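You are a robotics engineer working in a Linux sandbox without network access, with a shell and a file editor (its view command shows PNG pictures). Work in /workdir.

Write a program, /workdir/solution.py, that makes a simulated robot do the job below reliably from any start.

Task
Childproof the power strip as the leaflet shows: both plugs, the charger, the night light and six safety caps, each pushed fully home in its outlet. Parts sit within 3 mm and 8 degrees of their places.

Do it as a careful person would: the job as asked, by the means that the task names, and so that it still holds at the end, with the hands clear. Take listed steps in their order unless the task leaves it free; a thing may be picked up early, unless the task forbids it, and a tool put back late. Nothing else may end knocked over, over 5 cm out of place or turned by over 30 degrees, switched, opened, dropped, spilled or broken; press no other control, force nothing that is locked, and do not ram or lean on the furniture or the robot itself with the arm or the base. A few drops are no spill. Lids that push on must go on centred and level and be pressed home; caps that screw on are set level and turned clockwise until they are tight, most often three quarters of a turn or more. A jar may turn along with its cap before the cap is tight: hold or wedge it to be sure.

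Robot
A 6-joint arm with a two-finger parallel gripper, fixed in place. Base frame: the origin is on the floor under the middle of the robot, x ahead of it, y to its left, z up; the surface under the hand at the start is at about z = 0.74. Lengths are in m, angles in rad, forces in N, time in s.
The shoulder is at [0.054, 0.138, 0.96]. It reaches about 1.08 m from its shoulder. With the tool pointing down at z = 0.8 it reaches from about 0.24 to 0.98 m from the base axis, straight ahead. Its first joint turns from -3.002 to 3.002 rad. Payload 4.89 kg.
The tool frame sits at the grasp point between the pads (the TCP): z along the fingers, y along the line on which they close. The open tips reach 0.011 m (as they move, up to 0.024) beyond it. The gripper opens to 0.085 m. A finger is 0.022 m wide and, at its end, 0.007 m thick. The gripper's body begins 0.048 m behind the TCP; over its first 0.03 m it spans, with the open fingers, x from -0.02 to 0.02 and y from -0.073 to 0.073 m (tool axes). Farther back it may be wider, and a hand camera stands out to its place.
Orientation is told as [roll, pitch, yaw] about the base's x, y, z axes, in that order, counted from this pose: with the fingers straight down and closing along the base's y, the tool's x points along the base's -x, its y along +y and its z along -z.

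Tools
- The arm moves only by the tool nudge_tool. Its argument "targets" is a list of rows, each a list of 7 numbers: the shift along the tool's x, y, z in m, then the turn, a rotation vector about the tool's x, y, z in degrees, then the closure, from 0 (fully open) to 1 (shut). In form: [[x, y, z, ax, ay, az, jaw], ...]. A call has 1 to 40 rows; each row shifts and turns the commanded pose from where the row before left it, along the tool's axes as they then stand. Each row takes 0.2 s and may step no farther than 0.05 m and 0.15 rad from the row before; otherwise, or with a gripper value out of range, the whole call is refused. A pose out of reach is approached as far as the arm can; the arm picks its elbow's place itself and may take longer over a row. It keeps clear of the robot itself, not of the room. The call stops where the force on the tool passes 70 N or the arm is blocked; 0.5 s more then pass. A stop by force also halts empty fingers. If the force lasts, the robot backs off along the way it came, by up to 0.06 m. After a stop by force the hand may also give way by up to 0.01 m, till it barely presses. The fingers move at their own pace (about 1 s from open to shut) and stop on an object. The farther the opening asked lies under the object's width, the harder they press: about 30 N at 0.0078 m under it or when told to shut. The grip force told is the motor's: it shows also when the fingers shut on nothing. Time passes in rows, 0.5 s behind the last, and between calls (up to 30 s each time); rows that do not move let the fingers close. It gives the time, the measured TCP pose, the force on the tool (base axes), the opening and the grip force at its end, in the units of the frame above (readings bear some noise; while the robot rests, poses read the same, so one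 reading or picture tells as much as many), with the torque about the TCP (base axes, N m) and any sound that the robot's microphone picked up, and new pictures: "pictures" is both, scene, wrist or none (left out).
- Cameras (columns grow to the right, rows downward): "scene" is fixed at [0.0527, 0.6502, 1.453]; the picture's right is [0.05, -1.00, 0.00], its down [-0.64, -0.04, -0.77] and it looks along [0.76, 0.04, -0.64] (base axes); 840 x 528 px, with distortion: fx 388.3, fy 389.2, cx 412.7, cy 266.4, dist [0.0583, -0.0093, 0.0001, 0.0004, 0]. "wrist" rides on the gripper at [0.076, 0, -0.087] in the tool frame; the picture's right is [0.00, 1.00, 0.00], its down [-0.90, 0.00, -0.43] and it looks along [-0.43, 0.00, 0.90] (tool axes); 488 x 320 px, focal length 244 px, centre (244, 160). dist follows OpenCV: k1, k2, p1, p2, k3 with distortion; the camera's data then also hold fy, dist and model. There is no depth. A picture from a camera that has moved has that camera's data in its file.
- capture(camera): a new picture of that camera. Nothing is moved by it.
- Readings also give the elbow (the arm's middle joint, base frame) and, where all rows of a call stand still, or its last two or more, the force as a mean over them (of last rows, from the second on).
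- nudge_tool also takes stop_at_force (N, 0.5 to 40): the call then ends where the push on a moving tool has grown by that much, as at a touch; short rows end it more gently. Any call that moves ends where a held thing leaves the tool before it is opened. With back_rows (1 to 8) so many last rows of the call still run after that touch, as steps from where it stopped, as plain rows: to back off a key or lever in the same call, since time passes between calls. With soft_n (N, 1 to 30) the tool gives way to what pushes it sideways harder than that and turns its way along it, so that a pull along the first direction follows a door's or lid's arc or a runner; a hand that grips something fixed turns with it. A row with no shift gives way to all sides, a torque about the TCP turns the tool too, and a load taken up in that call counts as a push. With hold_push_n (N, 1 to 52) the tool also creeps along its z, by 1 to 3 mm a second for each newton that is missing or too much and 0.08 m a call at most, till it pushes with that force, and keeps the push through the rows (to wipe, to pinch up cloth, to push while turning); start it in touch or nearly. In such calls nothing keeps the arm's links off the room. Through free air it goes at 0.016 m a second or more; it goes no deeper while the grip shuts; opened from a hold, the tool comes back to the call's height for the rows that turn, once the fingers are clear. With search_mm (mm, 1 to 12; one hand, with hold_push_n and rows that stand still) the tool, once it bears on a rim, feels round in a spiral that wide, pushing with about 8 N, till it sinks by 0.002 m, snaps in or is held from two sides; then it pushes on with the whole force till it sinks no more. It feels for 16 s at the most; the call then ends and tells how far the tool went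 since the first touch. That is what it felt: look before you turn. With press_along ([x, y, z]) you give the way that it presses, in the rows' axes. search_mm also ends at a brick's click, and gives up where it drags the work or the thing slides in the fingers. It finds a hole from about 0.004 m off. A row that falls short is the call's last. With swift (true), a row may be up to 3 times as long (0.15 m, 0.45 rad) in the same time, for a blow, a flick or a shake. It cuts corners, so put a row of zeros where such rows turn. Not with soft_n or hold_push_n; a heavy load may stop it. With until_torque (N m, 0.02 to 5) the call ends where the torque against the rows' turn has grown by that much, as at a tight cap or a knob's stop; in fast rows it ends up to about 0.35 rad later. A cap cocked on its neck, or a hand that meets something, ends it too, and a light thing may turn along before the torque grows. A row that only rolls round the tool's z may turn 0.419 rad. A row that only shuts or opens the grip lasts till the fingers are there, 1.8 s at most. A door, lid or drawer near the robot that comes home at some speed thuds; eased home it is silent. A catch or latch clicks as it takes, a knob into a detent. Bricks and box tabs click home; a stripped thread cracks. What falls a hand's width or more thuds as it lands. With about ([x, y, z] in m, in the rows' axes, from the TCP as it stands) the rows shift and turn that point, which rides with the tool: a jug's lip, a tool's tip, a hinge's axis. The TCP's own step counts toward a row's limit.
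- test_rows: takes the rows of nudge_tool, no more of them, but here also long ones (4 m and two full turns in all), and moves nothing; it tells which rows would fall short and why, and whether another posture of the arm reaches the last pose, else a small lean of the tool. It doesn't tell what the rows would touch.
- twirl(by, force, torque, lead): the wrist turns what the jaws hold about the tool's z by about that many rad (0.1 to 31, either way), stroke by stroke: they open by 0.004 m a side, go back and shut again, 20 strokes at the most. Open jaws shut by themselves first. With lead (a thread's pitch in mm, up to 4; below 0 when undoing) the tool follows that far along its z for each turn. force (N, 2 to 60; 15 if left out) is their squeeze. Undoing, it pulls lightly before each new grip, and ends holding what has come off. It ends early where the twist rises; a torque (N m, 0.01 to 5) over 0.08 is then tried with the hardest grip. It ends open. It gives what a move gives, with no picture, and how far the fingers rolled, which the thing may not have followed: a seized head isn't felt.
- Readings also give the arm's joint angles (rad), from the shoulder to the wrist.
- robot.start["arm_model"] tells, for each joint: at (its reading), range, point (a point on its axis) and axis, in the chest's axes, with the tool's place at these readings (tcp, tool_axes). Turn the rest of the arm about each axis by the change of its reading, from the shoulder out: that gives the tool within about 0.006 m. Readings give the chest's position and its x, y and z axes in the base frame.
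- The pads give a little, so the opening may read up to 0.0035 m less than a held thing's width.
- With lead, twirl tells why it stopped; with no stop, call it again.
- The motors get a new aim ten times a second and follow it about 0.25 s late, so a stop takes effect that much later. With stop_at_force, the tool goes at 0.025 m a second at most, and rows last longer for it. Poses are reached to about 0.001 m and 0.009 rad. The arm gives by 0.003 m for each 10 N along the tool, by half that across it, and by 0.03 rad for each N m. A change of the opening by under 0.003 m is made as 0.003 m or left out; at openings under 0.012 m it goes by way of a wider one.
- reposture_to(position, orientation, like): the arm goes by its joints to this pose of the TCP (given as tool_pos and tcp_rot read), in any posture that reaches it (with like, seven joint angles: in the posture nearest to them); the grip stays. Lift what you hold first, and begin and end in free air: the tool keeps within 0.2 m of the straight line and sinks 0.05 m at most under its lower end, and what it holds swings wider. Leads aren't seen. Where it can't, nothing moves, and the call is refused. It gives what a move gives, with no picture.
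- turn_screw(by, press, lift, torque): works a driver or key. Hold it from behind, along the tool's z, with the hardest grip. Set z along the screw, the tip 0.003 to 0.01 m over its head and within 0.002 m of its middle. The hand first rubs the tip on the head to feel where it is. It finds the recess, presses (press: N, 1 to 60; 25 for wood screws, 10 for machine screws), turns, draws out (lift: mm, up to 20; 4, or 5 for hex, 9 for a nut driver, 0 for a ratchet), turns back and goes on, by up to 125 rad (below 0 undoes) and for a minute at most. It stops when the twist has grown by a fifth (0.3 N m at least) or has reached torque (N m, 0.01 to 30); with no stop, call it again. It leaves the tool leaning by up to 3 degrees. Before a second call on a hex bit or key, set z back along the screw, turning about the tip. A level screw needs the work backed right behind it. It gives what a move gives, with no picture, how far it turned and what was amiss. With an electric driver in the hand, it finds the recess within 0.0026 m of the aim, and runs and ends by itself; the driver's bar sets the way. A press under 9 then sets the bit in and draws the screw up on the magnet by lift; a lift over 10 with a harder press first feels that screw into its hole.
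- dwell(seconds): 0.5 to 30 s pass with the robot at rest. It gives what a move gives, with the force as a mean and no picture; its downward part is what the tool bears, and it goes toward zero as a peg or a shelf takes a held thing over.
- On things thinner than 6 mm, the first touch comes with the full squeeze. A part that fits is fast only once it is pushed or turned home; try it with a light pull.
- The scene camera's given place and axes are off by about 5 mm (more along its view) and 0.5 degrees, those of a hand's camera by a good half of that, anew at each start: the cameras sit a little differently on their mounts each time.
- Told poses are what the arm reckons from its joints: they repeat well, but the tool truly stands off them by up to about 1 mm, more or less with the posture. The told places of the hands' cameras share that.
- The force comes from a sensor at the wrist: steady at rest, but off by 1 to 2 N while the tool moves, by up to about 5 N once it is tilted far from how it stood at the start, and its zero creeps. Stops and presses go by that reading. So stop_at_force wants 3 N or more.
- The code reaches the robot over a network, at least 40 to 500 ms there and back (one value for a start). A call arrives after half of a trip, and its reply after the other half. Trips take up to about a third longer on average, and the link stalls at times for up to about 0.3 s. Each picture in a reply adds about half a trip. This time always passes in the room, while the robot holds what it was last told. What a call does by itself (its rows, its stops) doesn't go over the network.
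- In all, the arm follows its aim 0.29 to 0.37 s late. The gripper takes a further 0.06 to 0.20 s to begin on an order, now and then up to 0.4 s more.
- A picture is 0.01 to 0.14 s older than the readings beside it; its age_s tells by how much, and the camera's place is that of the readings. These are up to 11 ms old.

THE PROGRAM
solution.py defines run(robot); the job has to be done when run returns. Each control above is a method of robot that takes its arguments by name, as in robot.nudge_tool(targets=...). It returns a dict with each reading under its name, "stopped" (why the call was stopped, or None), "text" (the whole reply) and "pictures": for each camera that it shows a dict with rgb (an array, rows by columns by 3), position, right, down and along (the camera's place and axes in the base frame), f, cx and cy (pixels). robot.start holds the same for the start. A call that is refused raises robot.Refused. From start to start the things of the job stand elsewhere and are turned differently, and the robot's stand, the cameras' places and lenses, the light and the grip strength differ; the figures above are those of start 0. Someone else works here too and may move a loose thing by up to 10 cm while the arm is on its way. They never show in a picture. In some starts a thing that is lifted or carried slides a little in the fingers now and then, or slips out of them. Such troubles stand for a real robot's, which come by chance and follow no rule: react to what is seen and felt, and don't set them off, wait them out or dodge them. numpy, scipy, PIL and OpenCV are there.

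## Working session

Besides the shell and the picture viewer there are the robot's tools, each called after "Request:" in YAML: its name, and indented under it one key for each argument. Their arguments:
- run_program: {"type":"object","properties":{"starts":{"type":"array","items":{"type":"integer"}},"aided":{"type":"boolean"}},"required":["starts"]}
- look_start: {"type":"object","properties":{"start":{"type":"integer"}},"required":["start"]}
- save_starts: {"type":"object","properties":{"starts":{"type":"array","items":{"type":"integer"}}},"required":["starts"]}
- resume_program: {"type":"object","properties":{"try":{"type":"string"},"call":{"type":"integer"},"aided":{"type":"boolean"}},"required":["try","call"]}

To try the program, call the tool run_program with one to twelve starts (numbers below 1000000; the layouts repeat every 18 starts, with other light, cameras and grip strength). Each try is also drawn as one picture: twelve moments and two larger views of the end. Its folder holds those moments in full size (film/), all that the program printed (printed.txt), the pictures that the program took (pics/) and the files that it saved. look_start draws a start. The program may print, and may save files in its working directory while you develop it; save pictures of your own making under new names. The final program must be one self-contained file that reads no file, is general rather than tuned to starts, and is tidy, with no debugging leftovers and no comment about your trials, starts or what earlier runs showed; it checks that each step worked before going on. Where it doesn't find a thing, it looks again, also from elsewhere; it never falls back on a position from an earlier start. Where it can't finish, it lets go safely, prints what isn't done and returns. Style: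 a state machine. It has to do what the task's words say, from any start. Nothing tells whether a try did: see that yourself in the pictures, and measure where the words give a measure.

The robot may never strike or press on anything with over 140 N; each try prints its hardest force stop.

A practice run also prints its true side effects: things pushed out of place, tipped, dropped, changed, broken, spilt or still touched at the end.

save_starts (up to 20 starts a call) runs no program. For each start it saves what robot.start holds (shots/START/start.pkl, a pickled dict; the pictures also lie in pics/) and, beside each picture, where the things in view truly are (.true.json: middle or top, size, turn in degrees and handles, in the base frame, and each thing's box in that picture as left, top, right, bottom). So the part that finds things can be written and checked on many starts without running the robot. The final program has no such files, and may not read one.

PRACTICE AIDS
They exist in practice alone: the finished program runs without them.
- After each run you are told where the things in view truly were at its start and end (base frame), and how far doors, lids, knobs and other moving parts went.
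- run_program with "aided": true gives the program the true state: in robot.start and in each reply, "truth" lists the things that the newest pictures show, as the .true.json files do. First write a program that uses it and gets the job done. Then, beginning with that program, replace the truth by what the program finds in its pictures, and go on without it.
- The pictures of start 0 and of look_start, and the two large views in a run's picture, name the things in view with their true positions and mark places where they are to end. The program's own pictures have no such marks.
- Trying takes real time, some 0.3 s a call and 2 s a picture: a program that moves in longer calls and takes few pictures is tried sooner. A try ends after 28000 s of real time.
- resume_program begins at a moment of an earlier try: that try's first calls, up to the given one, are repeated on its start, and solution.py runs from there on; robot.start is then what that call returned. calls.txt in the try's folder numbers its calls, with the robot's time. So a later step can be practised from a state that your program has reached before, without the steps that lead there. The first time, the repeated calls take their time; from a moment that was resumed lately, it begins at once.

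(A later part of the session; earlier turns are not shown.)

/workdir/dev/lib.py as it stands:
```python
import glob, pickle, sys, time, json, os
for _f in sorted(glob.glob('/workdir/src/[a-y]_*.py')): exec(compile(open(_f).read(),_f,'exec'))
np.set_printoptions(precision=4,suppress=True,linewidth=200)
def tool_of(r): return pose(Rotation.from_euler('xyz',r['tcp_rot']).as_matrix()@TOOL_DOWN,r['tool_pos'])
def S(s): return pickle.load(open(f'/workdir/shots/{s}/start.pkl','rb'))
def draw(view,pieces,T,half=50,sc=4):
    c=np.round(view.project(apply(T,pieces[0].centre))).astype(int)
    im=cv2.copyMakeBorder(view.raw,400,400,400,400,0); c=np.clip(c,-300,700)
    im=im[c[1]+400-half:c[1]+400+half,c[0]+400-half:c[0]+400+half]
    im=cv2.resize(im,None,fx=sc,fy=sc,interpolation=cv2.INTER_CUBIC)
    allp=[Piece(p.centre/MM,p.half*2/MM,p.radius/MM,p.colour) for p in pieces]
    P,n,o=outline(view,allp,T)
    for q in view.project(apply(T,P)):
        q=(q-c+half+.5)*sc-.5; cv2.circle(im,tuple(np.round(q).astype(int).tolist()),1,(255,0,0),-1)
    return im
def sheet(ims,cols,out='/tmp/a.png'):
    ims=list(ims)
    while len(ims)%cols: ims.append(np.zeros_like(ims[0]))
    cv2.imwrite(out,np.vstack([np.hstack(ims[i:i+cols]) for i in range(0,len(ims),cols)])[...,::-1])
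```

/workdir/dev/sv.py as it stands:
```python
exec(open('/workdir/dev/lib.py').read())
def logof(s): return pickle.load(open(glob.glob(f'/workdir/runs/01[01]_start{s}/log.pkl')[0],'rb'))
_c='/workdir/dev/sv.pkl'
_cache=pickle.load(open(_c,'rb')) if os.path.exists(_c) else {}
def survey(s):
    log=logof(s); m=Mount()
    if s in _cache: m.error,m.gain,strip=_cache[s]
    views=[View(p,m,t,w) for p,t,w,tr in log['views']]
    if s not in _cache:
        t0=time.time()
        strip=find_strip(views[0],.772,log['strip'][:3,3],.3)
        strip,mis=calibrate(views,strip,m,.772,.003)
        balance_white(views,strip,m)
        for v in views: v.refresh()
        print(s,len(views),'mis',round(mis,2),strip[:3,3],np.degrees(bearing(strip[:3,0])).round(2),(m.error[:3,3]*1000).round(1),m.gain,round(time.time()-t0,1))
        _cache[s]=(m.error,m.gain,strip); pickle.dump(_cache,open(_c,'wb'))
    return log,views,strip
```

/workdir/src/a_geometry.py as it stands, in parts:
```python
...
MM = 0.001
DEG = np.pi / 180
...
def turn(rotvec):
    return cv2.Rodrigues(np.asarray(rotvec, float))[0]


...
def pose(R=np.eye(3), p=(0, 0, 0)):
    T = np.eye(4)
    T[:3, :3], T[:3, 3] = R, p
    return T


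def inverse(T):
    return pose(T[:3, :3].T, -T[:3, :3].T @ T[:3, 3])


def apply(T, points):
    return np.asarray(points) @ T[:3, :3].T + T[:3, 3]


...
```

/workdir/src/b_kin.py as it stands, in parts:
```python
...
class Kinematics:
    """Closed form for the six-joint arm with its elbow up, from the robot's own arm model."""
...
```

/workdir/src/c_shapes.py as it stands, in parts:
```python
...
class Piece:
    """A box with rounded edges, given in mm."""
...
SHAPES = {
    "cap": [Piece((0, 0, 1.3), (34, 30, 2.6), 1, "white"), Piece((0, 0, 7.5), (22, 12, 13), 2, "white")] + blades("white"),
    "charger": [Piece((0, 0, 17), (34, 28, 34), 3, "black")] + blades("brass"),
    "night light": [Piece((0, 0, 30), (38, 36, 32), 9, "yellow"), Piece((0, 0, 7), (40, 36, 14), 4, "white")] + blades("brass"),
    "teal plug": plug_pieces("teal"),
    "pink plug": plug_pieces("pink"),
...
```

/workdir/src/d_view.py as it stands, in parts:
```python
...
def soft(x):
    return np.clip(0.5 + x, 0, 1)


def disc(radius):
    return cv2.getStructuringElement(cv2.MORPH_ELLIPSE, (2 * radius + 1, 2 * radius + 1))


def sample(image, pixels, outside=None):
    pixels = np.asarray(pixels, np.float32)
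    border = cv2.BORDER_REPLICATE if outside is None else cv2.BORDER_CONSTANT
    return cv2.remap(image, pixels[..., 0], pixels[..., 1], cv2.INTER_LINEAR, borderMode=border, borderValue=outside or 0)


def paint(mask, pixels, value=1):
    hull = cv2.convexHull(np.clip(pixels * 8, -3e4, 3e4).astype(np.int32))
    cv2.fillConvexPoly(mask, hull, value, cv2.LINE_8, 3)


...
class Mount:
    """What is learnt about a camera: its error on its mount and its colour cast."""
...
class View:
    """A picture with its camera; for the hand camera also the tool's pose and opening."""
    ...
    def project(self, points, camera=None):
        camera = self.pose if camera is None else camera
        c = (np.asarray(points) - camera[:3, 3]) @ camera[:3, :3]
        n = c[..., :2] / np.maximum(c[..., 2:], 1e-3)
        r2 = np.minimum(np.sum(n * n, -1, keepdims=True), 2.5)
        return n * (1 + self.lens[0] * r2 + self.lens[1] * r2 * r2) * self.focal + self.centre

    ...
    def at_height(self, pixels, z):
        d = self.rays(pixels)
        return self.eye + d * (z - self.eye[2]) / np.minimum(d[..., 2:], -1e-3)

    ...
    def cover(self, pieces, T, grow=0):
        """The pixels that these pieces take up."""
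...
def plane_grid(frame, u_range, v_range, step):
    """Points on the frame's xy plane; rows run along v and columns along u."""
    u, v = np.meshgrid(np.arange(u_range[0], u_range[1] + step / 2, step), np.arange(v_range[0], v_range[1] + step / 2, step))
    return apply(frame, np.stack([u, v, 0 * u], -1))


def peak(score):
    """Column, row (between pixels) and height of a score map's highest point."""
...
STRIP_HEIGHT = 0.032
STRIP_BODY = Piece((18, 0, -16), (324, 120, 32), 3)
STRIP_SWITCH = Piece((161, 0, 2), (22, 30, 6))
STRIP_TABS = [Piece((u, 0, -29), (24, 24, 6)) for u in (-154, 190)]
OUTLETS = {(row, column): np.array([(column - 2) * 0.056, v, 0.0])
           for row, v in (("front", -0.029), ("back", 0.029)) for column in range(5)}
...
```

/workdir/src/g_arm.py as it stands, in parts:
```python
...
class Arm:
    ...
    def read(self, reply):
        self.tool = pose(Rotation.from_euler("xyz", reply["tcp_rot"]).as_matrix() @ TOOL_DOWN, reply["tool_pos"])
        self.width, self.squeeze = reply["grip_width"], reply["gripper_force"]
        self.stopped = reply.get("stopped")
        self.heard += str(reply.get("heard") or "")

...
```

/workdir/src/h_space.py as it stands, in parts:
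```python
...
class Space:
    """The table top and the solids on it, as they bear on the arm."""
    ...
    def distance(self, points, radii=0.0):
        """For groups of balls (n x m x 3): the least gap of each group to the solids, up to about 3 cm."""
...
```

View /tmp/a.png

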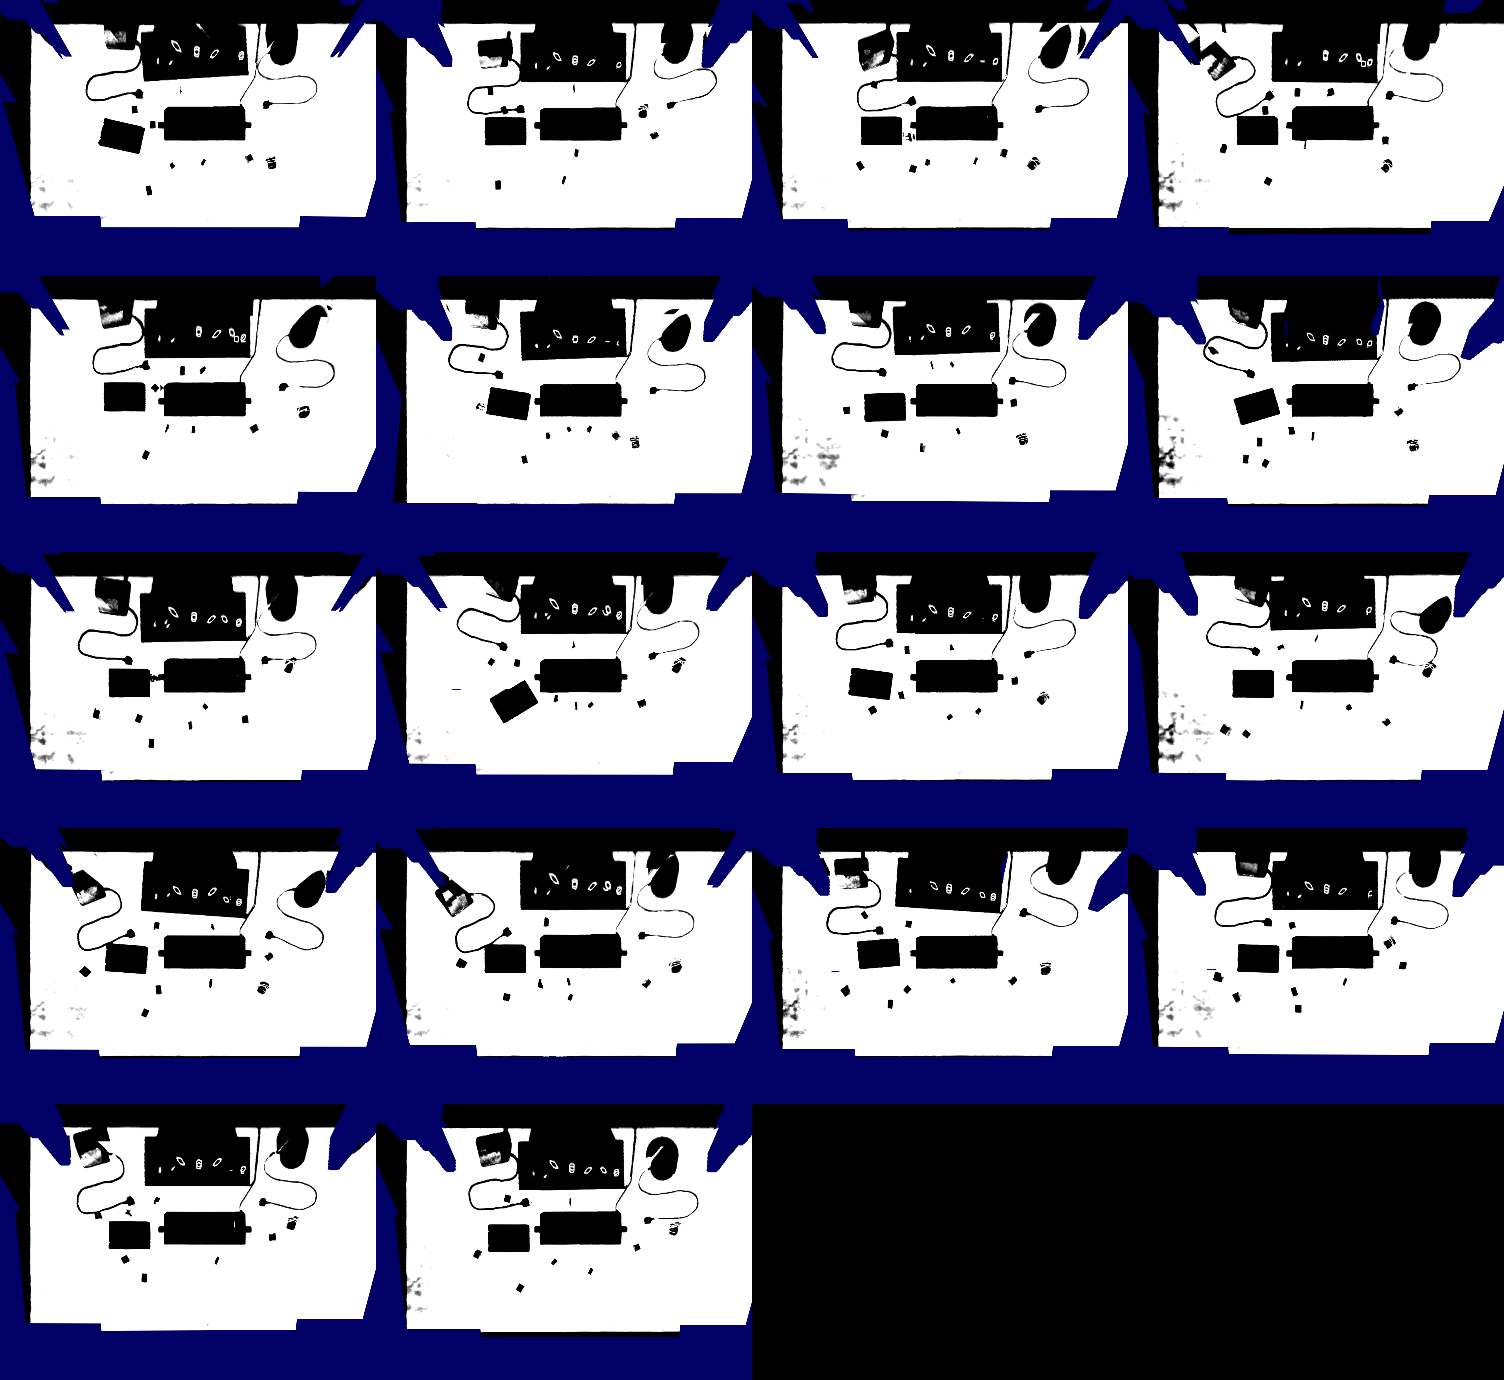

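```bash
cd /workdir; git init -q 2>/dev/null; mv src/g_arm.py src/f_arm.py; mv src/h_space.py src/g_space.py
cat > src/h_world.py <<'E'


# ---------------------------------------------------------------------------------- the map of the table

LEAFLET_SIZE, LEAFLET_LEAN = (0.42, 0.3), 27 * DEG
CELL = 0.004
MARKS = {  # how a kind of part shows from above: its colour, the height of that, and the least share of it round its middle
    "cap": ("white", 0.018, 0.45), "charger": ("black", 0.016, 0.6), "night light": ("yellow", 0.022, 0.45),
    "teal plug": ("teal", 0.011, 0.5), "pink plug": ("pink", 0.011, 0.5)}


@dataclass(eq=False)
class Part:
    """A loose part: its middle and, once it has been looked at closely, its pose."""
    kind: str
    place: np.ndarray
    pose: np.ndarray = None
    setbacks: int = 0

    def solids(self):
        if self.pose is not None:
            return [(piece, self.pose) for piece in SHAPES[self.kind]]
        size = {"cap": (46, 46, 36), "charger": (56, 56, 34), "night light": (62, 62, 40)}.get(self.kind, (50, 50, 22))
        return [(Piece((0, 0, 0), size, 10), pose(p=self.place))]


class World:
    """What is known of the table and the things on it."""

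    def __init__(self, kinematics, strip):
        self.kinematics, self.strip = kinematics, strip
        self.loose, self.home = [], {}
        self.walls, self.devices, self.table, self.room = [], [], None, None
        self.things = [(Piece((0, 0, 40), (3000, 3000, 140)), strip), (Piece((0, 320, 120), (900, 400, 300)), strip)]

    @property
    def floor(self):
        return self.strip[2, 3] - STRIP_HEIGHT

    def seat(self, outlet):
        return self.strip @ pose(p=OUTLETS[outlet])

    def fittings(self):
        """The strip's switch and the parts that sit in its outlets."""
        return [(STRIP_SWITCH, self.strip)] + [(piece, self.seat(outlet)) for outlet, kind in self.home.items()
                                               for piece in SHAPES[kind] if piece.centre[2] > 0]

    def space(self, without=None):
        solids = [(piece, self.strip) for piece in [STRIP_BODY] + STRIP_TABS] + self.fittings() + self.things + self.walls
        return Space(self.kinematics, self.floor, solids + [s for part in self.loose if part is not without for s in part.solids()])

    def grid(self, height=0.0):
        return plane_grid(pose(self.frame[:3, :3], [*self.frame[:2, 3], self.floor + height]), (-0.8, 0.8), (-0.6, 0.5), CELL)

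    def box(self, cells, height, pad=0.0):
        """An upright box round these cells of the grid."""
        points = self.grid()[cells][:, :2].astype(np.float32)
        centre, size, angle = cv2.minAreaRect(points)
        piece = Piece((0, 0, height / MM / 2), np.r_[np.array(size) + CELL + 2 * pad, height] / MM, 2)
        return piece, pose(turn(Z * angle * DEG), [*centre, self.floor])

    def map_table(self, views):
        """Find the table top, the walls that may stand round it, the leaflet and the other large things on it."""
        self.frame = self.strip
        grid = self.grid()

        def shown(image_of, grid=grid):
            return np.max([sample(image_of(view) * ~view.colour("hand"), view.project(grid), 0.0) for view in views], 0)

        bare = shown(lambda view: view.colour("wood") * soft((view.colour("level") - 0.55) / 0.1)) > 0.25
        seen = shown(lambda view: np.ones(view.shape, np.float32)) > 0.99
        _, labels, stats, _ = cv2.connectedComponentsWithStats(cv2.morphologyEx(bare.astype(np.uint8), cv2.MORPH_CLOSE, disc(2)))
        top = np.zeros(bare.shape, np.uint8)
        paint(top, np.argwhere(labels == 1 + stats[1:, cv2.CC_STAT_AREA].argmax())[:, ::-1])
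        self.table = cv2.erode(top, disc(3), borderValue=0) > 0
        self.room = CELL * cv2.distanceTransform((bare & self.table).astype(np.uint8), cv2.DIST_L2, 5)
        self.walls = self.walls_round(*self.box(top > 0, 1.0))
        taken = ~bare & seen & self.table & (STRIP_BODY.distance(apply(inverse(self.strip), grid) + Z * 0.016) > 0.015)
        count, labels = cv2.connectedComponents(cv2.morphologyEx(taken.astype(np.uint8), cv2.MORPH_OPEN, disc(5)))
        blue, pink = (shown(lambda view, name=name: view.colour(name), self.grid(0.02)) > 0.5 for name in ("blue", "pink"))
        self.things, self.devices = [], []
        for cells in (labels == number for number in range(1, count)):
            area = cells.sum() * CELL ** 2
            if area > 0.04:
                self.things.append(self.leaflet(*self.box(cells, 0.3)))
            elif blue[cells].mean() > 0.5:
                self.things.append(self.box(cells & (cv2.morphologyEx(blue.astype(np.uint8), cv2.MORPH_CLOSE, disc(3)) > 0), 0.021))
            elif area > 0.003:
                self.things.append(self.box(cells, 0.068 if pink[cells].mean() > 0.5 else 0.11, 0.008))
                self.devices.append(("pink plug" if pink[cells].mean() > 0.5 else "teal plug", self.things[-1][1][:3, 3]))

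    def walls_round(self, piece, T):
        """A wall is taken to stand at each side of the table but the one that the robot works from."""
        robot, walls = apply(inverse(T), self.kinematics.origin), []
        for axis, sign in itertools.product((0, 1), (-1, 1)):
            if sign * robot[axis] < piece.half[axis] - 0.3:
                out = sign * np.eye(3)[axis]
                walls.append((Piece(out * (piece.half[axis] / MM + 100), 4000 - 3800 * np.abs(out)), T))
        return walls

    def leaflet(self, piece, T):
        """The leaflet as a thick slab that leans back from the side of its footprint that faces the strip."""
        sides = [(T[:3, axis] * sign, piece.half[axis]) for axis in (0, 1) for sign in (-1, 1)]
        front, depth = max(sides, key=lambda side: side[0] @ (self.strip[:3, 3] - T[:3, 3]))
        foot = pose(np.array([np.cross(Z, front), -front, Z]).T @ turn(-X * LEAFLET_LEAN), T[:3, 3] + depth * front)
        width, height = np.array(LEAFLET_SIZE) / MM
        return Piece((0, 60, height / 2), (width + 16, 120, height + 10)), foot

    def read_colours(self, view):
        """Judge white and black against the strip's grey where that is the background.

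        Gives the pixels where other things than loose parts may have the parts' colours.
        """
        body = view.cover([STRIP_BODY] + STRIP_TABS, self.strip, 1)
        faces = np.any([view.cover([Piece((0, -2.6, 0), (39, 36, 0.5))], self.seat(outlet), 1) for outlet in OUTLETS], 0)
        lettering = view.cover([Piece((162, 0, 0), (36, 110, 0.5))], self.strip)
        unknown = faces | lettering | view.colour("hand")
        for piece, T in self.fittings() + [thing for thing in self.things if thing[0].half[2] > 0.02]:
            unknown |= view.cover([piece], T, 2)
        light, grey = view.colour("light"), view.cover([Piece((18, 0, 0), (320, 116, 0.5))], self.strip) & ~unknown
        if grey.sum() > 50:
            ratio = light / np.median(light[grey])
            view.maps["white"][body] = (view.colour("plain") * soft((ratio - 1.25) / 0.15))[body]
            view.maps["black"][body] = soft((0.6 - ratio) / 0.1)[body]
        return unknown

    def spot_parts(self, views):
        """Renew the list of loose parts in the area that these pictures show."""
        unknown = [self.read_colours(view) for view in views]
        raised = np.zeros(self.table.shape)
        for piece, T in [(STRIP_BODY, self.strip)] + [thing for thing in self.things if thing[0].half[2] < 0.02]:
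            height = apply(T, piece.centre)[2] + piece.half[2] - self.floor
            raised[piece.distance(apply(inverse(T), self.grid(height / 2))) < 0] = height
        found, judged = [], {}
        for kind, (colour, height, least) in MARKS.items():
            grid = self.grid(height) + raised[..., None] * Z
            total, weight = np.zeros((2, *raised.shape), np.float32)
            for view, mask in zip(views, unknown):
                pixels = view.project(grid)
                known = sample((~mask).astype(np.float32), pixels, 0.0) * self.table
                total += known * sample(view.colour(colour), pixels)
                weight += known
            known = np.minimum(weight, 1)
            share = cv2.GaussianBlur(known * total / np.maximum(weight, 1e-3), (0, 0), 0.008 / CELL)
            judged[kind] = (grid, cv2.GaussianBlur(known, (0, 0), 0.008 / CELL) > 0.9)
            for cell in map(tuple, np.argwhere((share > least) & (share == cv2.dilate(share, disc(6))))):
                near = (np.linalg.norm(grid - grid[cell], axis=2) < 0.02) * np.maximum(share - 0.5 * share[cell], 0)
                found.append((share[cell], Part(kind, np.tensordot(near, grid, 2) / near.sum())))
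        self.merge(found, judged)
        return found

    def merge(self, found, judged):
        pass
E
cat > /tmp/x.py <<'E'
exec(open('/workdir/dev/sv.py').read())
ims=[]
NAME={'safety cap':'cap','phone charger':'charger','night light':'night light','baby monitor plug':'teal plug','sound machine plug':'pink plug'}
for s in range(18):
    log,views,strip=survey(s)
    w=World(Kinematics(log['start']),strip); t0=time.time(); w.map_table(views); t1=time.time(); found=w.spot_parts(views); t2=time.time()
    tr={}
    for p,t,wd,trr in log['views']:
        for x in trr or []:
            if 'centre' in x: tr[(x['name'],tuple(x['centre']))]=x
    out=[]
    for sh,p in found:
        d=min([np.linalg.norm(p.place[:2]-np.array(c)[:2]) for (n,c) in tr if NAME.get(n)==p.kind]+[9])
        out.append(f"{p.kind[:2]}{sh:.2f}/{d*1000:.0f}")
    print(s,len(w.things),len(w.walls),[d[0][0] for d in w.devices],f'{t1-t0:.1f} {t2-t1:.1f}',' '.join(out))
    v=View(log['start']['pictures']['scene'],Mount()) if 0 else views[3]
    im=v.raw.copy()
    for pc,T in w.things:
        m=v.cover([pc],T).astype(np.uint8); im[cv2.morphologyEx(m,cv2.MORPH_GRADIENT,disc(1))>0]=(255,0,0)
    ims.append(cv2.resize(im,None,fx=.75,fy=.75,interpolation=cv2.INTER_AREA))
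sheet(ims,4)
E
python3 /tmp/x.py
```

```text
0 4 3 ['p', 't'] 0.3 0.3 ca0.93/2 ca0.93/2 ca0.93/2 ca0.66/268 ca0.93/2 ca0.93/2 ca0.55/732 ca0.94/2 ca0.57/780 ca0.57/787 ca0.78/802 ca0.63/430 ca0.54/377 ca0.84/382 ca0.85/582 ca0.73/634 ch0.95/9 ch0.65/116 ni0.85/17 te0.89/5 pi0.89/4
1 4 3 ['t', 'p'] 0.3 0.3 ca0.94/3 ca0.94/3 ca0.94/3 ca0.96/4 ca0.70/285 ca0.95/4 ca0.94/3 ca0.75/351 ca0.45/304 ca0.51/579 ch0.95/6 ch0.62/127 ni0.91/17 te0.87/7 pi0.86/2
2 4 3 ['t', 'p'] 0.2 0.3 ca0.92/3 ca0.94/4 ca0.93/3 ca0.92/3 ca0.66/249 ca0.84/7 ca0.50/660 ca0.94/3 ca0.50/687 ca0.49/723 ca0.50/753 ca0.90/557 ca0.80/804 ca0.66/351 ca0.53/310 ca0.55/283 ca0.84/584 ch0.95/6 ch0.65/101 ch0.62/608 ni0.85/13 te0.89/1 pi0.88/7
3 4 3 ['t', 'p'] 0.2 0.3 ca0.52/329 ca0.93/1 ca0.69/337 ca0.95/1 ca0.93/0 ca0.48/720 ca0.46/712 ca0.60/106 ca0.95/1 ca0.95/0 ca0.94/1 ca0.83/696 ca0.85/698 ca0.79/710 ca0.78/720 ca0.81/735 ca0.48/392 ca0.73/362 ca0.68/648 ca0.64/347 ch0.95/7 ch0.63/651 ni0.84/14 te0.90/4 pi0.90/3
4 4 3 ['p', 't'] 0.2 0.3 ca0.46/459 ca0.94/0 ca0.93/1 ca0.93/0 ca0.46/716 ca0.60/418 ca0.94/1 ca0.94/1 ca0.94/1 ca0.83/697 ca0.48/237 ca0.83/706 ca0.76/718 ca0.82/739 ca0.67/377 ca0.61/500 ca0.65/444 ca0.65/424 ca0.66/466 ch0.94/7 ni0.90/16 te0.91/3 pi0.89/4
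5 4 3 ['p', 't'] 0.2 0.3 ca0.93/1 ca0.67/187 ca0.92/0 ca0.93/1 ca0.93/0 ca0.79/3 ca0.94/0 ca0.74/535 ca0.62/573 ch0.94/7 ch0.61/133 ni0.80/16 te0.88/4 pi0.85/3
6 4 3 ['p', 't'] 0.2 0.3 ca0.94/2 ca0.72/251 ca0.95/3 ca0.93/3 ca0.94/2 ca0.95/3 ca0.94/3 ca0.46/702 ca0.47/703 ca0.45/253 ca0.51/711 ca0.57/430 ca0.78/346 ca0.51/558 ch0.95/10 ch0.71/57 ni0.85/20 te0.88/4 pi0.88/5
7 4 3 ['t', 't'] 0.2 0.3 ca0.62/347 ca0.48/297 ca0.93/2 ca0.65/336 ca0.94/2 ca0.93/2 ca0.71/391 ca0.93/2 ca0.93/3 ca0.61/811 ca0.87/2 ca0.58/834 ca0.77/613 ca0.66/637 ca0.64/817 ca0.64/864 ch0.95/5 ch0.61/96 ni0.81/14 te0.88/6 pi0.86/4
8 4 3 ['p', 't'] 0.2 0.3 ca0.93/2 ca0.94/3 ca0.94/2 ca0.94/3 ca0.93/2 ca0.82/2 ca0.71/389 ca0.54/716 ca0.56/739 ca0.57/773 ca0.60/840 ca0.87/660 ca0.58/502 ca0.84/538 ca0.77/706 ch0.94/9 ch0.67/155 ch0.67/697 ni0.93/19 te0.89/3 pi0.89/5
9 4 3 ['p', 't'] 0.3 0.3 ca0.93/1 ca0.93/1 ca0.94/1 ca0.93/1 ca0.94/1 ca0.70/400 ca0.53/684 ca0.94/1 ca0.54/703 ca0.46/183 ca0.55/720 ca0.47/215 ca0.64/751 ca0.83/351 ca0.78/533 ca0.71/587 ca0.62/394 ca0.65/345 ch0.95/9 ch0.66/113 ni0.91/18 te0.89/3 pi0.88/5
10 4 3 ['t', 't'] 0.2 0.3 ca0.93/2 ca0.93/2 ca0.95/2 ca0.93/2 ca0.65/280 ca0.93/3 ca0.94/2 ca0.71/354 ca0.71/545 ch0.95/5 ch0.67/63 ni0.83/16 te0.88/6 pi0.87/4
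11 3 3 ['t'] 0.3 0.3 ca0.94/1 ca0.95/1 ca0.94/1 ca0.95/1 ca0.70/370 ca0.95/1 ca0.95/1 ca1.00/221 ca0.47/740 ca1.00/281 ca1.00/304 ca0.55/782 ca0.85/376 ca0.53/412 ca0.74/439 ca0.59/575 ch0.94/8 ch0.62/175 ch0.99/749 ni0.94/17 te0.87/3 pi0.89/4
12 4 3 ['p', 't'] 0.2 0.3 ca0.93/3 ca0.94/2 ca0.68/216 ca0.94/2 ca0.94/3 ca0.94/2 ca0.94/3 ca0.77/344 ca0.68/399 ca0.67/336 ch0.95/8 ch0.64/82 ch0.60/657 ni0.85/17 te0.89/6 pi0.89/4
13 4 3 ['t', 't'] 0.3 0.3 ca0.94/1 ca0.94/1 ca0.94/0 ca0.93/1 ca0.94/2 ca0.64/422 ca0.55/760 ca0.94/2 ca0.55/780 ca0.57/833 ca0.55/858 ca0.67/435 ca0.67/433 ca0.81/440 ca0.81/676 ca0.67/397 ch0.95/9 ch0.65/139 ni0.89/16 te0.89/4 pi0.89/4
14 4 3 ['t', 'p'] 0.3 0.3 ca0.52/293 ca0.50/259 ca0.93/2 ca0.92/1 ca0.93/1 ca0.92/1 ca0.65/372 ca0.51/726 ca0.93/1 ca0.94/1 ca0.54/744 ca0.53/763 ca0.67/531 ca0.61/780 ca0.63/812 ch0.95/7 ni0.89/16 te0.89/5 pi0.91/3
15 4 3 ['t', 't'] 0.3 0.3 ca0.93/0 ca0.94/1 ca0.93/1 ca0.93/1 ca0.93/1 ca0.64/260 ca0.93/1 ca0.82/478 ch0.95/7 ch0.62/117 ni0.88/15 te0.88/3 pi0.89/4
16 4 3 ['t', 't'] 0.3 0.3 ca0.93/3 ca0.94/3 ca0.94/4 ca0.67/352 ca0.95/4 ca0.80/3 ca0.93/4 ca0.48/690 ca0.51/742 ca0.77/504 ca0.58/324 ca0.65/685 ch0.94/7 ch0.61/98 ni0.92/16 te0.90/1 pi0.88/7
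17 4 3 ['p', 't'] 0.2 0.3 ca0.94/2 ca0.93/1 ca0.94/1 ca0.94/2 ca0.68/386 ca0.94/2 ca0.94/2 ca0.46/737 ca0.74/392 ca0.70/603 ch0.95/9 ni0.87/17 te0.89/5 pi0.87/3
```

View /tmp/a.png

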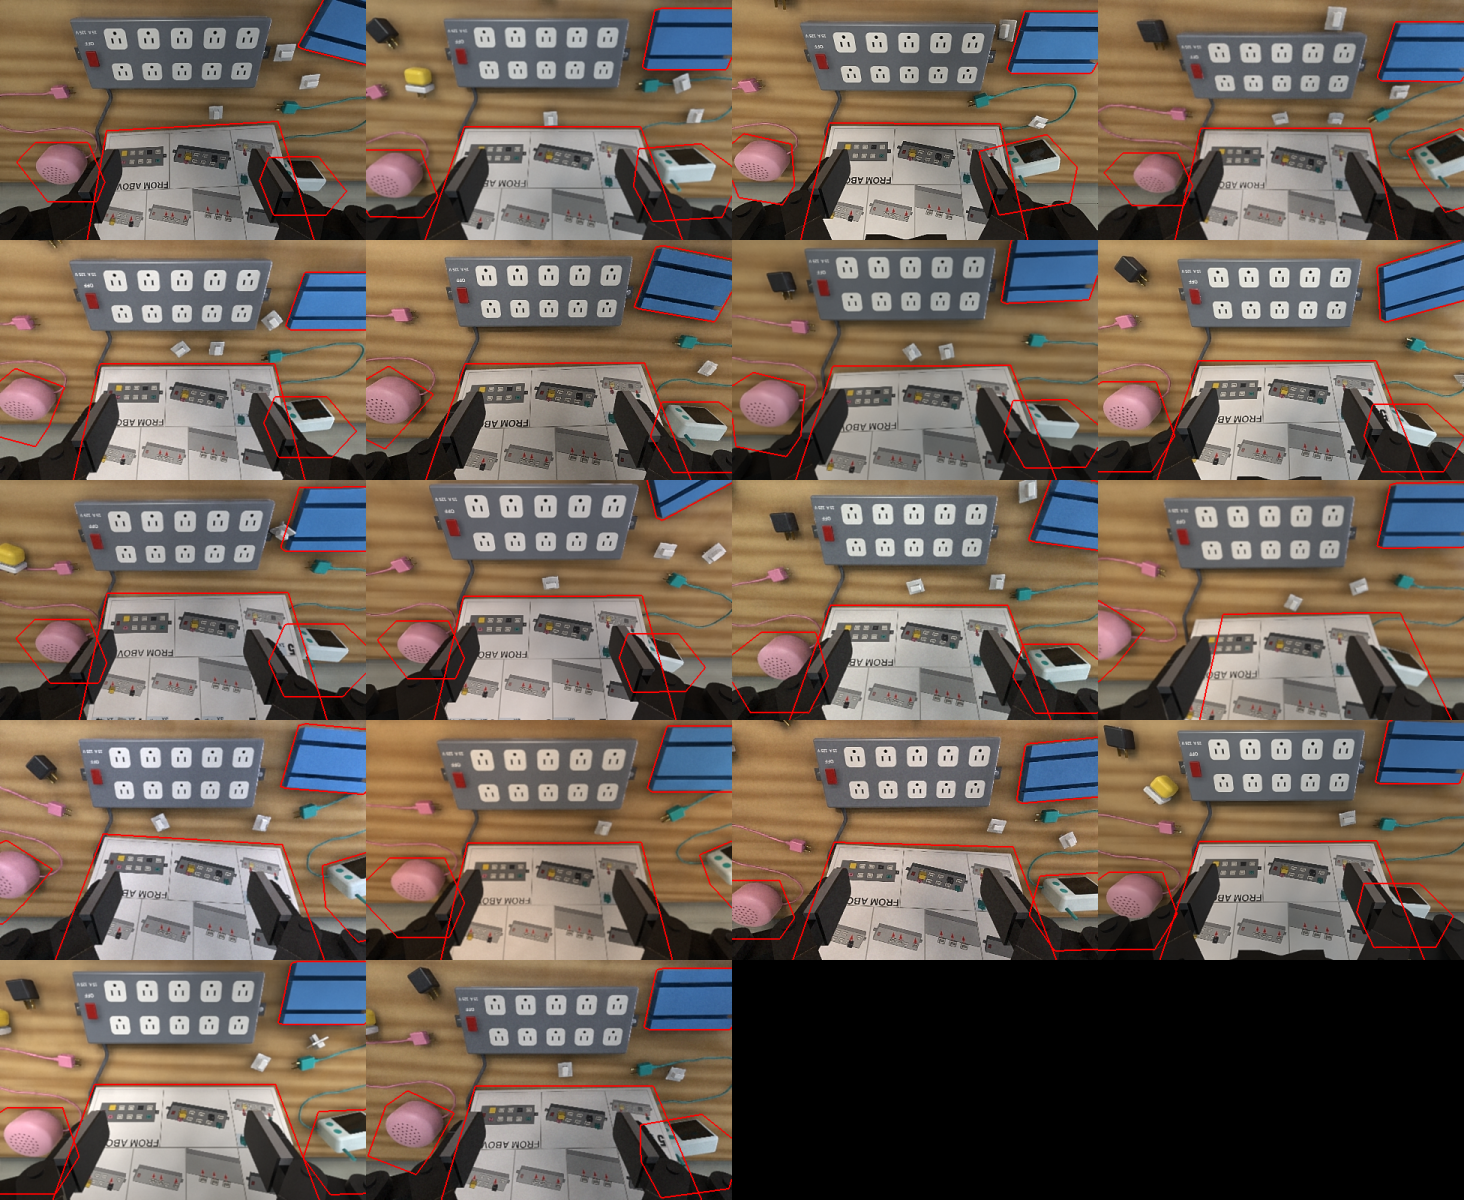

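```bash
cd /workdir; python3 - <<'E'
s=open('src/h_world.py').read()
a=s.index('    def map_table'); b=s.index('    def walls_round')
s=s[:a]+'''    def mosaic(self, views, images, unknown, grid):
        """The mean of the pictures' values at the grid's points, and how far each point is seen at all (to 1)."""
        total, weight = np.zeros((2, *grid.shape[:2]), np.float32)
        for view, image, mask in zip(views, images, unknown):
            pixels = view.project(grid)
            known = sample((~mask).astype(np.float32), pixels, 0.0)
            total += known * sample(image, pixels)
            weight += known
        return total / np.maximum(weight, 1e-3), np.minimum(weight, 1)

    def map_table(self, views):
        """Find the table top, the walls that may stand round it, the leaflet and the other large things on it."""
        self.frame = self.strip
        grid = self.grid()
        wood = [view.colour("wood") * soft((view.colour("level") - 0.55) / 0.1) * ~view.colour("hand") for view in views]
        bare = np.max([sample(image, view.project(grid), 0.0) for view, image in zip(views, wood)], 0) > 0.25
        _, labels, stats, _ = cv2.connectedComponentsWithStats(cv2.morphologyEx(bare.astype(np.uint8), cv2.MORPH_CLOSE, disc(2)))
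        top = np.zeros(bare.shape, np.uint8)
        paint(top, np.argwhere(labels == 1 + stats[1:, cv2.CC_STAT_AREA].argmax())[:, ::-1])
        self.table = cv2.erode(top, disc(3), borderValue=0) > 0
        self.room = CELL * cv2.distanceTransform((bare & self.table).astype(np.uint8), cv2.DIST_L2, 5)
        self.walls = self.walls_round(*self.box(top > 0, 1.0))
        self.things, self.devices = self.find_leaflet(~bare & self.table), {}
        hidden = [view.colour("hand") | view.cover([STRIP_BODY], self.strip, 2) for view in views]
        for piece, T in self.things:
            hidden = [mask | view.cover([piece], T, 2) for view, mask in zip(views, hidden)]
        for name, height, pad in (("blue", 0.021, 0.0), ("pink", 0.068, 0.006), ("other", 0.11, 0.006)):
            images = [view.colour(name) for view in views] if name != "other" else [1 - image for image in wood]
            share, seen = self.mosaic(views, images, hidden, self.grid(0.02))
            cells = cv2.morphologyEx(((share * seen > 0.55) & self.table).astype(np.uint8), cv2.MORPH_CLOSE, disc(2))
            count, labels = cv2.connectedComponents(cv2.morphologyEx(cells, cv2.MORPH_OPEN, disc(6)))
            for cells in (labels == number for number in range(1, count)):
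                if cells.sum() * CELL ** 2 > 0.004:
                    piece, T = self.box(cells, height, pad)
                    self.things.append((piece, T))
                    hidden = [mask | view.cover([piece], T, 3) for view, mask in zip(views, hidden)]
                    self.devices[{"pink": "pink plug", "other": "teal plug"}.get(name)] = T[:3, 3]

'''+s[b:]
a=s.index('    def leaflet'); b=s.index('    def read_colours')
s=s[:a]+'''    def find_leaflet(self, taken):
        """The leaflet as a thick slab that leans back from the long straight foot which it turns to the robot."""
        width, height = LEAFLET_SIZE
        local, best = plane_grid(np.eye(4), (-0.26, 0.26), (-0.26, 0.26), CELL), (0.6, None)
        for yaw in np.arange(-60, 61) * DEG:
            u, v, _ = np.moveaxis(local @ turn(Z * yaw), -1, 0)
            inside = soft(np.minimum(width / 2 - np.abs(u), np.minimum(v, 0.1 - v)) / CELL)
            rim = soft(np.minimum(width / 2 + 0.02 - np.abs(u), np.minimum(v + 0.02, 0.1 - v)) / CELL) - inside
            (x, y), score = peak(cv2.filter2D(taken.astype(np.float32), -1, inside / inside.sum() - rim / rim.sum()))
            if score > best[0]:
                best = (score, pose(turn(Z * yaw) @ self.frame[:3, :3], self.grid()[0, 0] + CELL * self.frame[:3, :3] @ [x, y, 0]))
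        if best[1] is None:
            return []
        slab = Piece((0, 60, height / MM / 2), (width / MM + 12, 124, height / MM + 10))
        return [(slab, best[1] @ pose(turn(-X * LEAFLET_LEAN)))]

'''+s[b:]
s=s.replace('''        unknown = faces | lettering | view.colour("hand")
''','''        below = apply(inverse(self.frame), view.at_height(np.dstack(np.indices(view.shape)[::-1]), self.floor))
        beyond = sample(self.table.astype(np.float32), (below[..., :2] - np.array(MAP)[:, 0]) / CELL, 0.0) < 0.5
        unknown = faces | lettering | beyond | view.colour("hand")
''')
s=s.replace("CELL = 0.004","MAP, CELL = ((-0.8, 0.8), (-0.6, 0.5)), 0.004  # the mapped area, along and across the strip").replace("(-0.8, 0.8), (-0.6, 0.5), CELL)","*MAP, CELL)")
s=s.replace('''            total, weight = np.zeros((2, *raised.shape), np.float32)
            for view, mask in zip(views, unknown):
                pixels = view.project(grid)
                known = sample((~mask).astype(np.float32), pixels, 0.0) * self.table
                total += known * sample(view.colour(colour), pixels)
                weight += known
            known = np.minimum(weight, 1)
            share = cv2.GaussianBlur(known * total / np.maximum(weight, 1e-3), (0, 0), 0.008 / CELL)
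''','''            share, known = self.mosaic(views, [view.colour(colour) for view in views], unknown, grid)
            share = cv2.GaussianBlur(share * known, (0, 0), 0.008 / CELL)
''')
open('src/h_world.py','w').write(s)
E
sed -i "s/\[d\[0\]\[0\] for d in w.devices\]/''.join(str(d)[0] for d in w.devices)/; s/views\[3\]$/views[2 if s%2 else 4]/" /tmp/x.py; python3 /tmp/x.py; cp /tmp/x.py dev/maptest.py
```

```text
0 4 3 Npt 0.8 0.4 ca0.93/2 ca0.93/2 ca0.93/2 ca0.66/268 ca0.93/2 ca0.93/2 ca0.94/2 ch0.95/9 ch0.65/116 ni0.85/17 te0.89/5 pi0.89/4
1 4 3 Nt 0.8 0.5 ca0.94/3 ca0.94/3 ca0.94/3 ca0.96/4 ca0.70/285 ca0.95/4 ca0.94/4 ch0.95/6 ch0.62/127 ni0.91/17 te0.87/7 pi0.86/2
2 4 3 Nt 0.7 0.4 ca0.92/3 ca0.94/4 ca0.93/3 ca0.92/3 ca0.66/249 ca0.84/7 ca0.94/3 ch0.95/6 ch0.65/101 ch0.62/608 ni0.85/13 te0.89/1 pi0.88/7
3 4 3 Nt 0.7 0.4 ca0.93/1 ca0.69/337 ca0.95/1 ca0.93/0 ca0.60/106 ca0.95/1 ca0.95/0 ca0.94/1 ch0.95/7 ni0.84/14 te0.90/4 pi0.90/3
4 4 3 Nt 0.7 0.4 ca0.94/0 ca0.93/1 ca0.93/0 ca0.60/418 ca0.94/1 ca0.94/1 ca0.94/1 ca0.48/237 ch0.94/7 ni0.90/16 te0.90/3 pi0.89/4
5 4 3 Nt 0.7 0.4 ca0.93/1 ca0.67/187 ca0.92/0 ca0.93/1 ca0.93/0 ca0.79/3 ca0.94/0 ch0.94/7 ch0.61/133 ni0.80/16 te0.88/4 pi0.85/3
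6 4 3 Nt 0.7 0.4 ca0.94/2 ca0.72/251 ca0.95/3 ca0.93/3 ca0.94/2 ca0.95/3 ca0.94/3 ca0.45/253 ch0.95/10 ch0.71/57 ni0.85/20 te0.88/4 pi0.88/5
7 4 3 Nt 0.7 0.5 ca0.48/297 ca0.93/2 ca0.94/2 ca0.93/2 ca0.71/391 ca0.93/2 ca0.93/3 ca0.87/2 ch0.95/5 ch0.61/96 ni0.81/14 te0.88/6 pi0.86/4
8 4 3 Nt 0.7 0.4 ca0.93/2 ca0.94/3 ca0.94/2 ca0.94/3 ca0.93/2 ca0.84/0 ca0.71/389 ch0.94/9 ch0.67/155 ch0.65/690 ni0.93/19 te0.89/3 pi0.89/5
9 4 3 Nt 0.7 0.5 ca0.93/1 ca0.93/1 ca0.94/1 ca0.93/1 ca0.94/1 ca0.70/400 ca0.94/1 ca0.46/183 ca0.47/215 ch0.95/9 ch0.66/113 ni0.91/18 te0.89/3 pi0.88/5
10 4 3 Nt 0.8 0.4 ca0.93/2 ca0.93/2 ca0.95/2 ca0.93/2 ca0.65/280 ca0.93/3 ca0.94/2 ch0.95/5 ch0.67/63 ni0.83/16 te0.88/6 pi0.87/4
11 4 3 Nt 0.8 0.5 ca0.94/1 ca0.95/1 ca0.94/1 ca0.95/1 ca0.70/370 ca0.95/1 ca0.95/1 ch0.94/8 ch0.62/175 ni0.94/17 te0.87/3 pi0.89/4
12 4 3 Nt 0.7 0.5 ca0.93/3 ca0.94/2 ca0.68/216 ca0.94/2 ca0.94/3 ca0.94/2 ca0.94/3 ch0.95/8 ch0.64/82 ni0.85/17 te0.89/6 pi0.89/4
13 4 3 Nt 0.8 0.5 ca0.94/1 ca0.94/1 ca0.94/0 ca0.93/1 ca0.94/2 ca0.64/422 ca0.94/2 ch0.95/9 ch0.65/139 ni0.89/16 te0.89/4 pi0.89/4
14 4 3 Nt 0.7 0.4 ca0.93/2 ca0.92/1 ca0.93/1 ca0.92/1 ca0.65/372 ca0.93/1 ca0.94/1 ch0.95/7 ni0.89/16 te0.89/5 pi0.91/3
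15 4 3 Nt 0.7 0.4 ca0.93/0 ca0.94/1 ca0.93/1 ca0.93/1 ca0.93/1 ca0.64/260 ca0.93/1 ch0.95/7 ch0.62/117 ni0.88/15 te0.88/3 pi0.89/4
16 4 3 Nt 0.7 0.4 ca0.93/3 ca0.94/3 ca0.94/4 ca0.67/352 ca0.95/4 ca0.80/3 ca0.93/4 ch0.94/7 ch0.61/98 ni0.92/16 te0.90/1 pi0.88/7
17 4 3 Nt 0.7 0.4 ca0.94/2 ca0.93/1 ca0.94/1 ca0.94/2 ca0.68/386 ca0.94/2 ca0.94/2 ch0.95/9 ni0.87/17 te0.89/5 pi0.87/3
```

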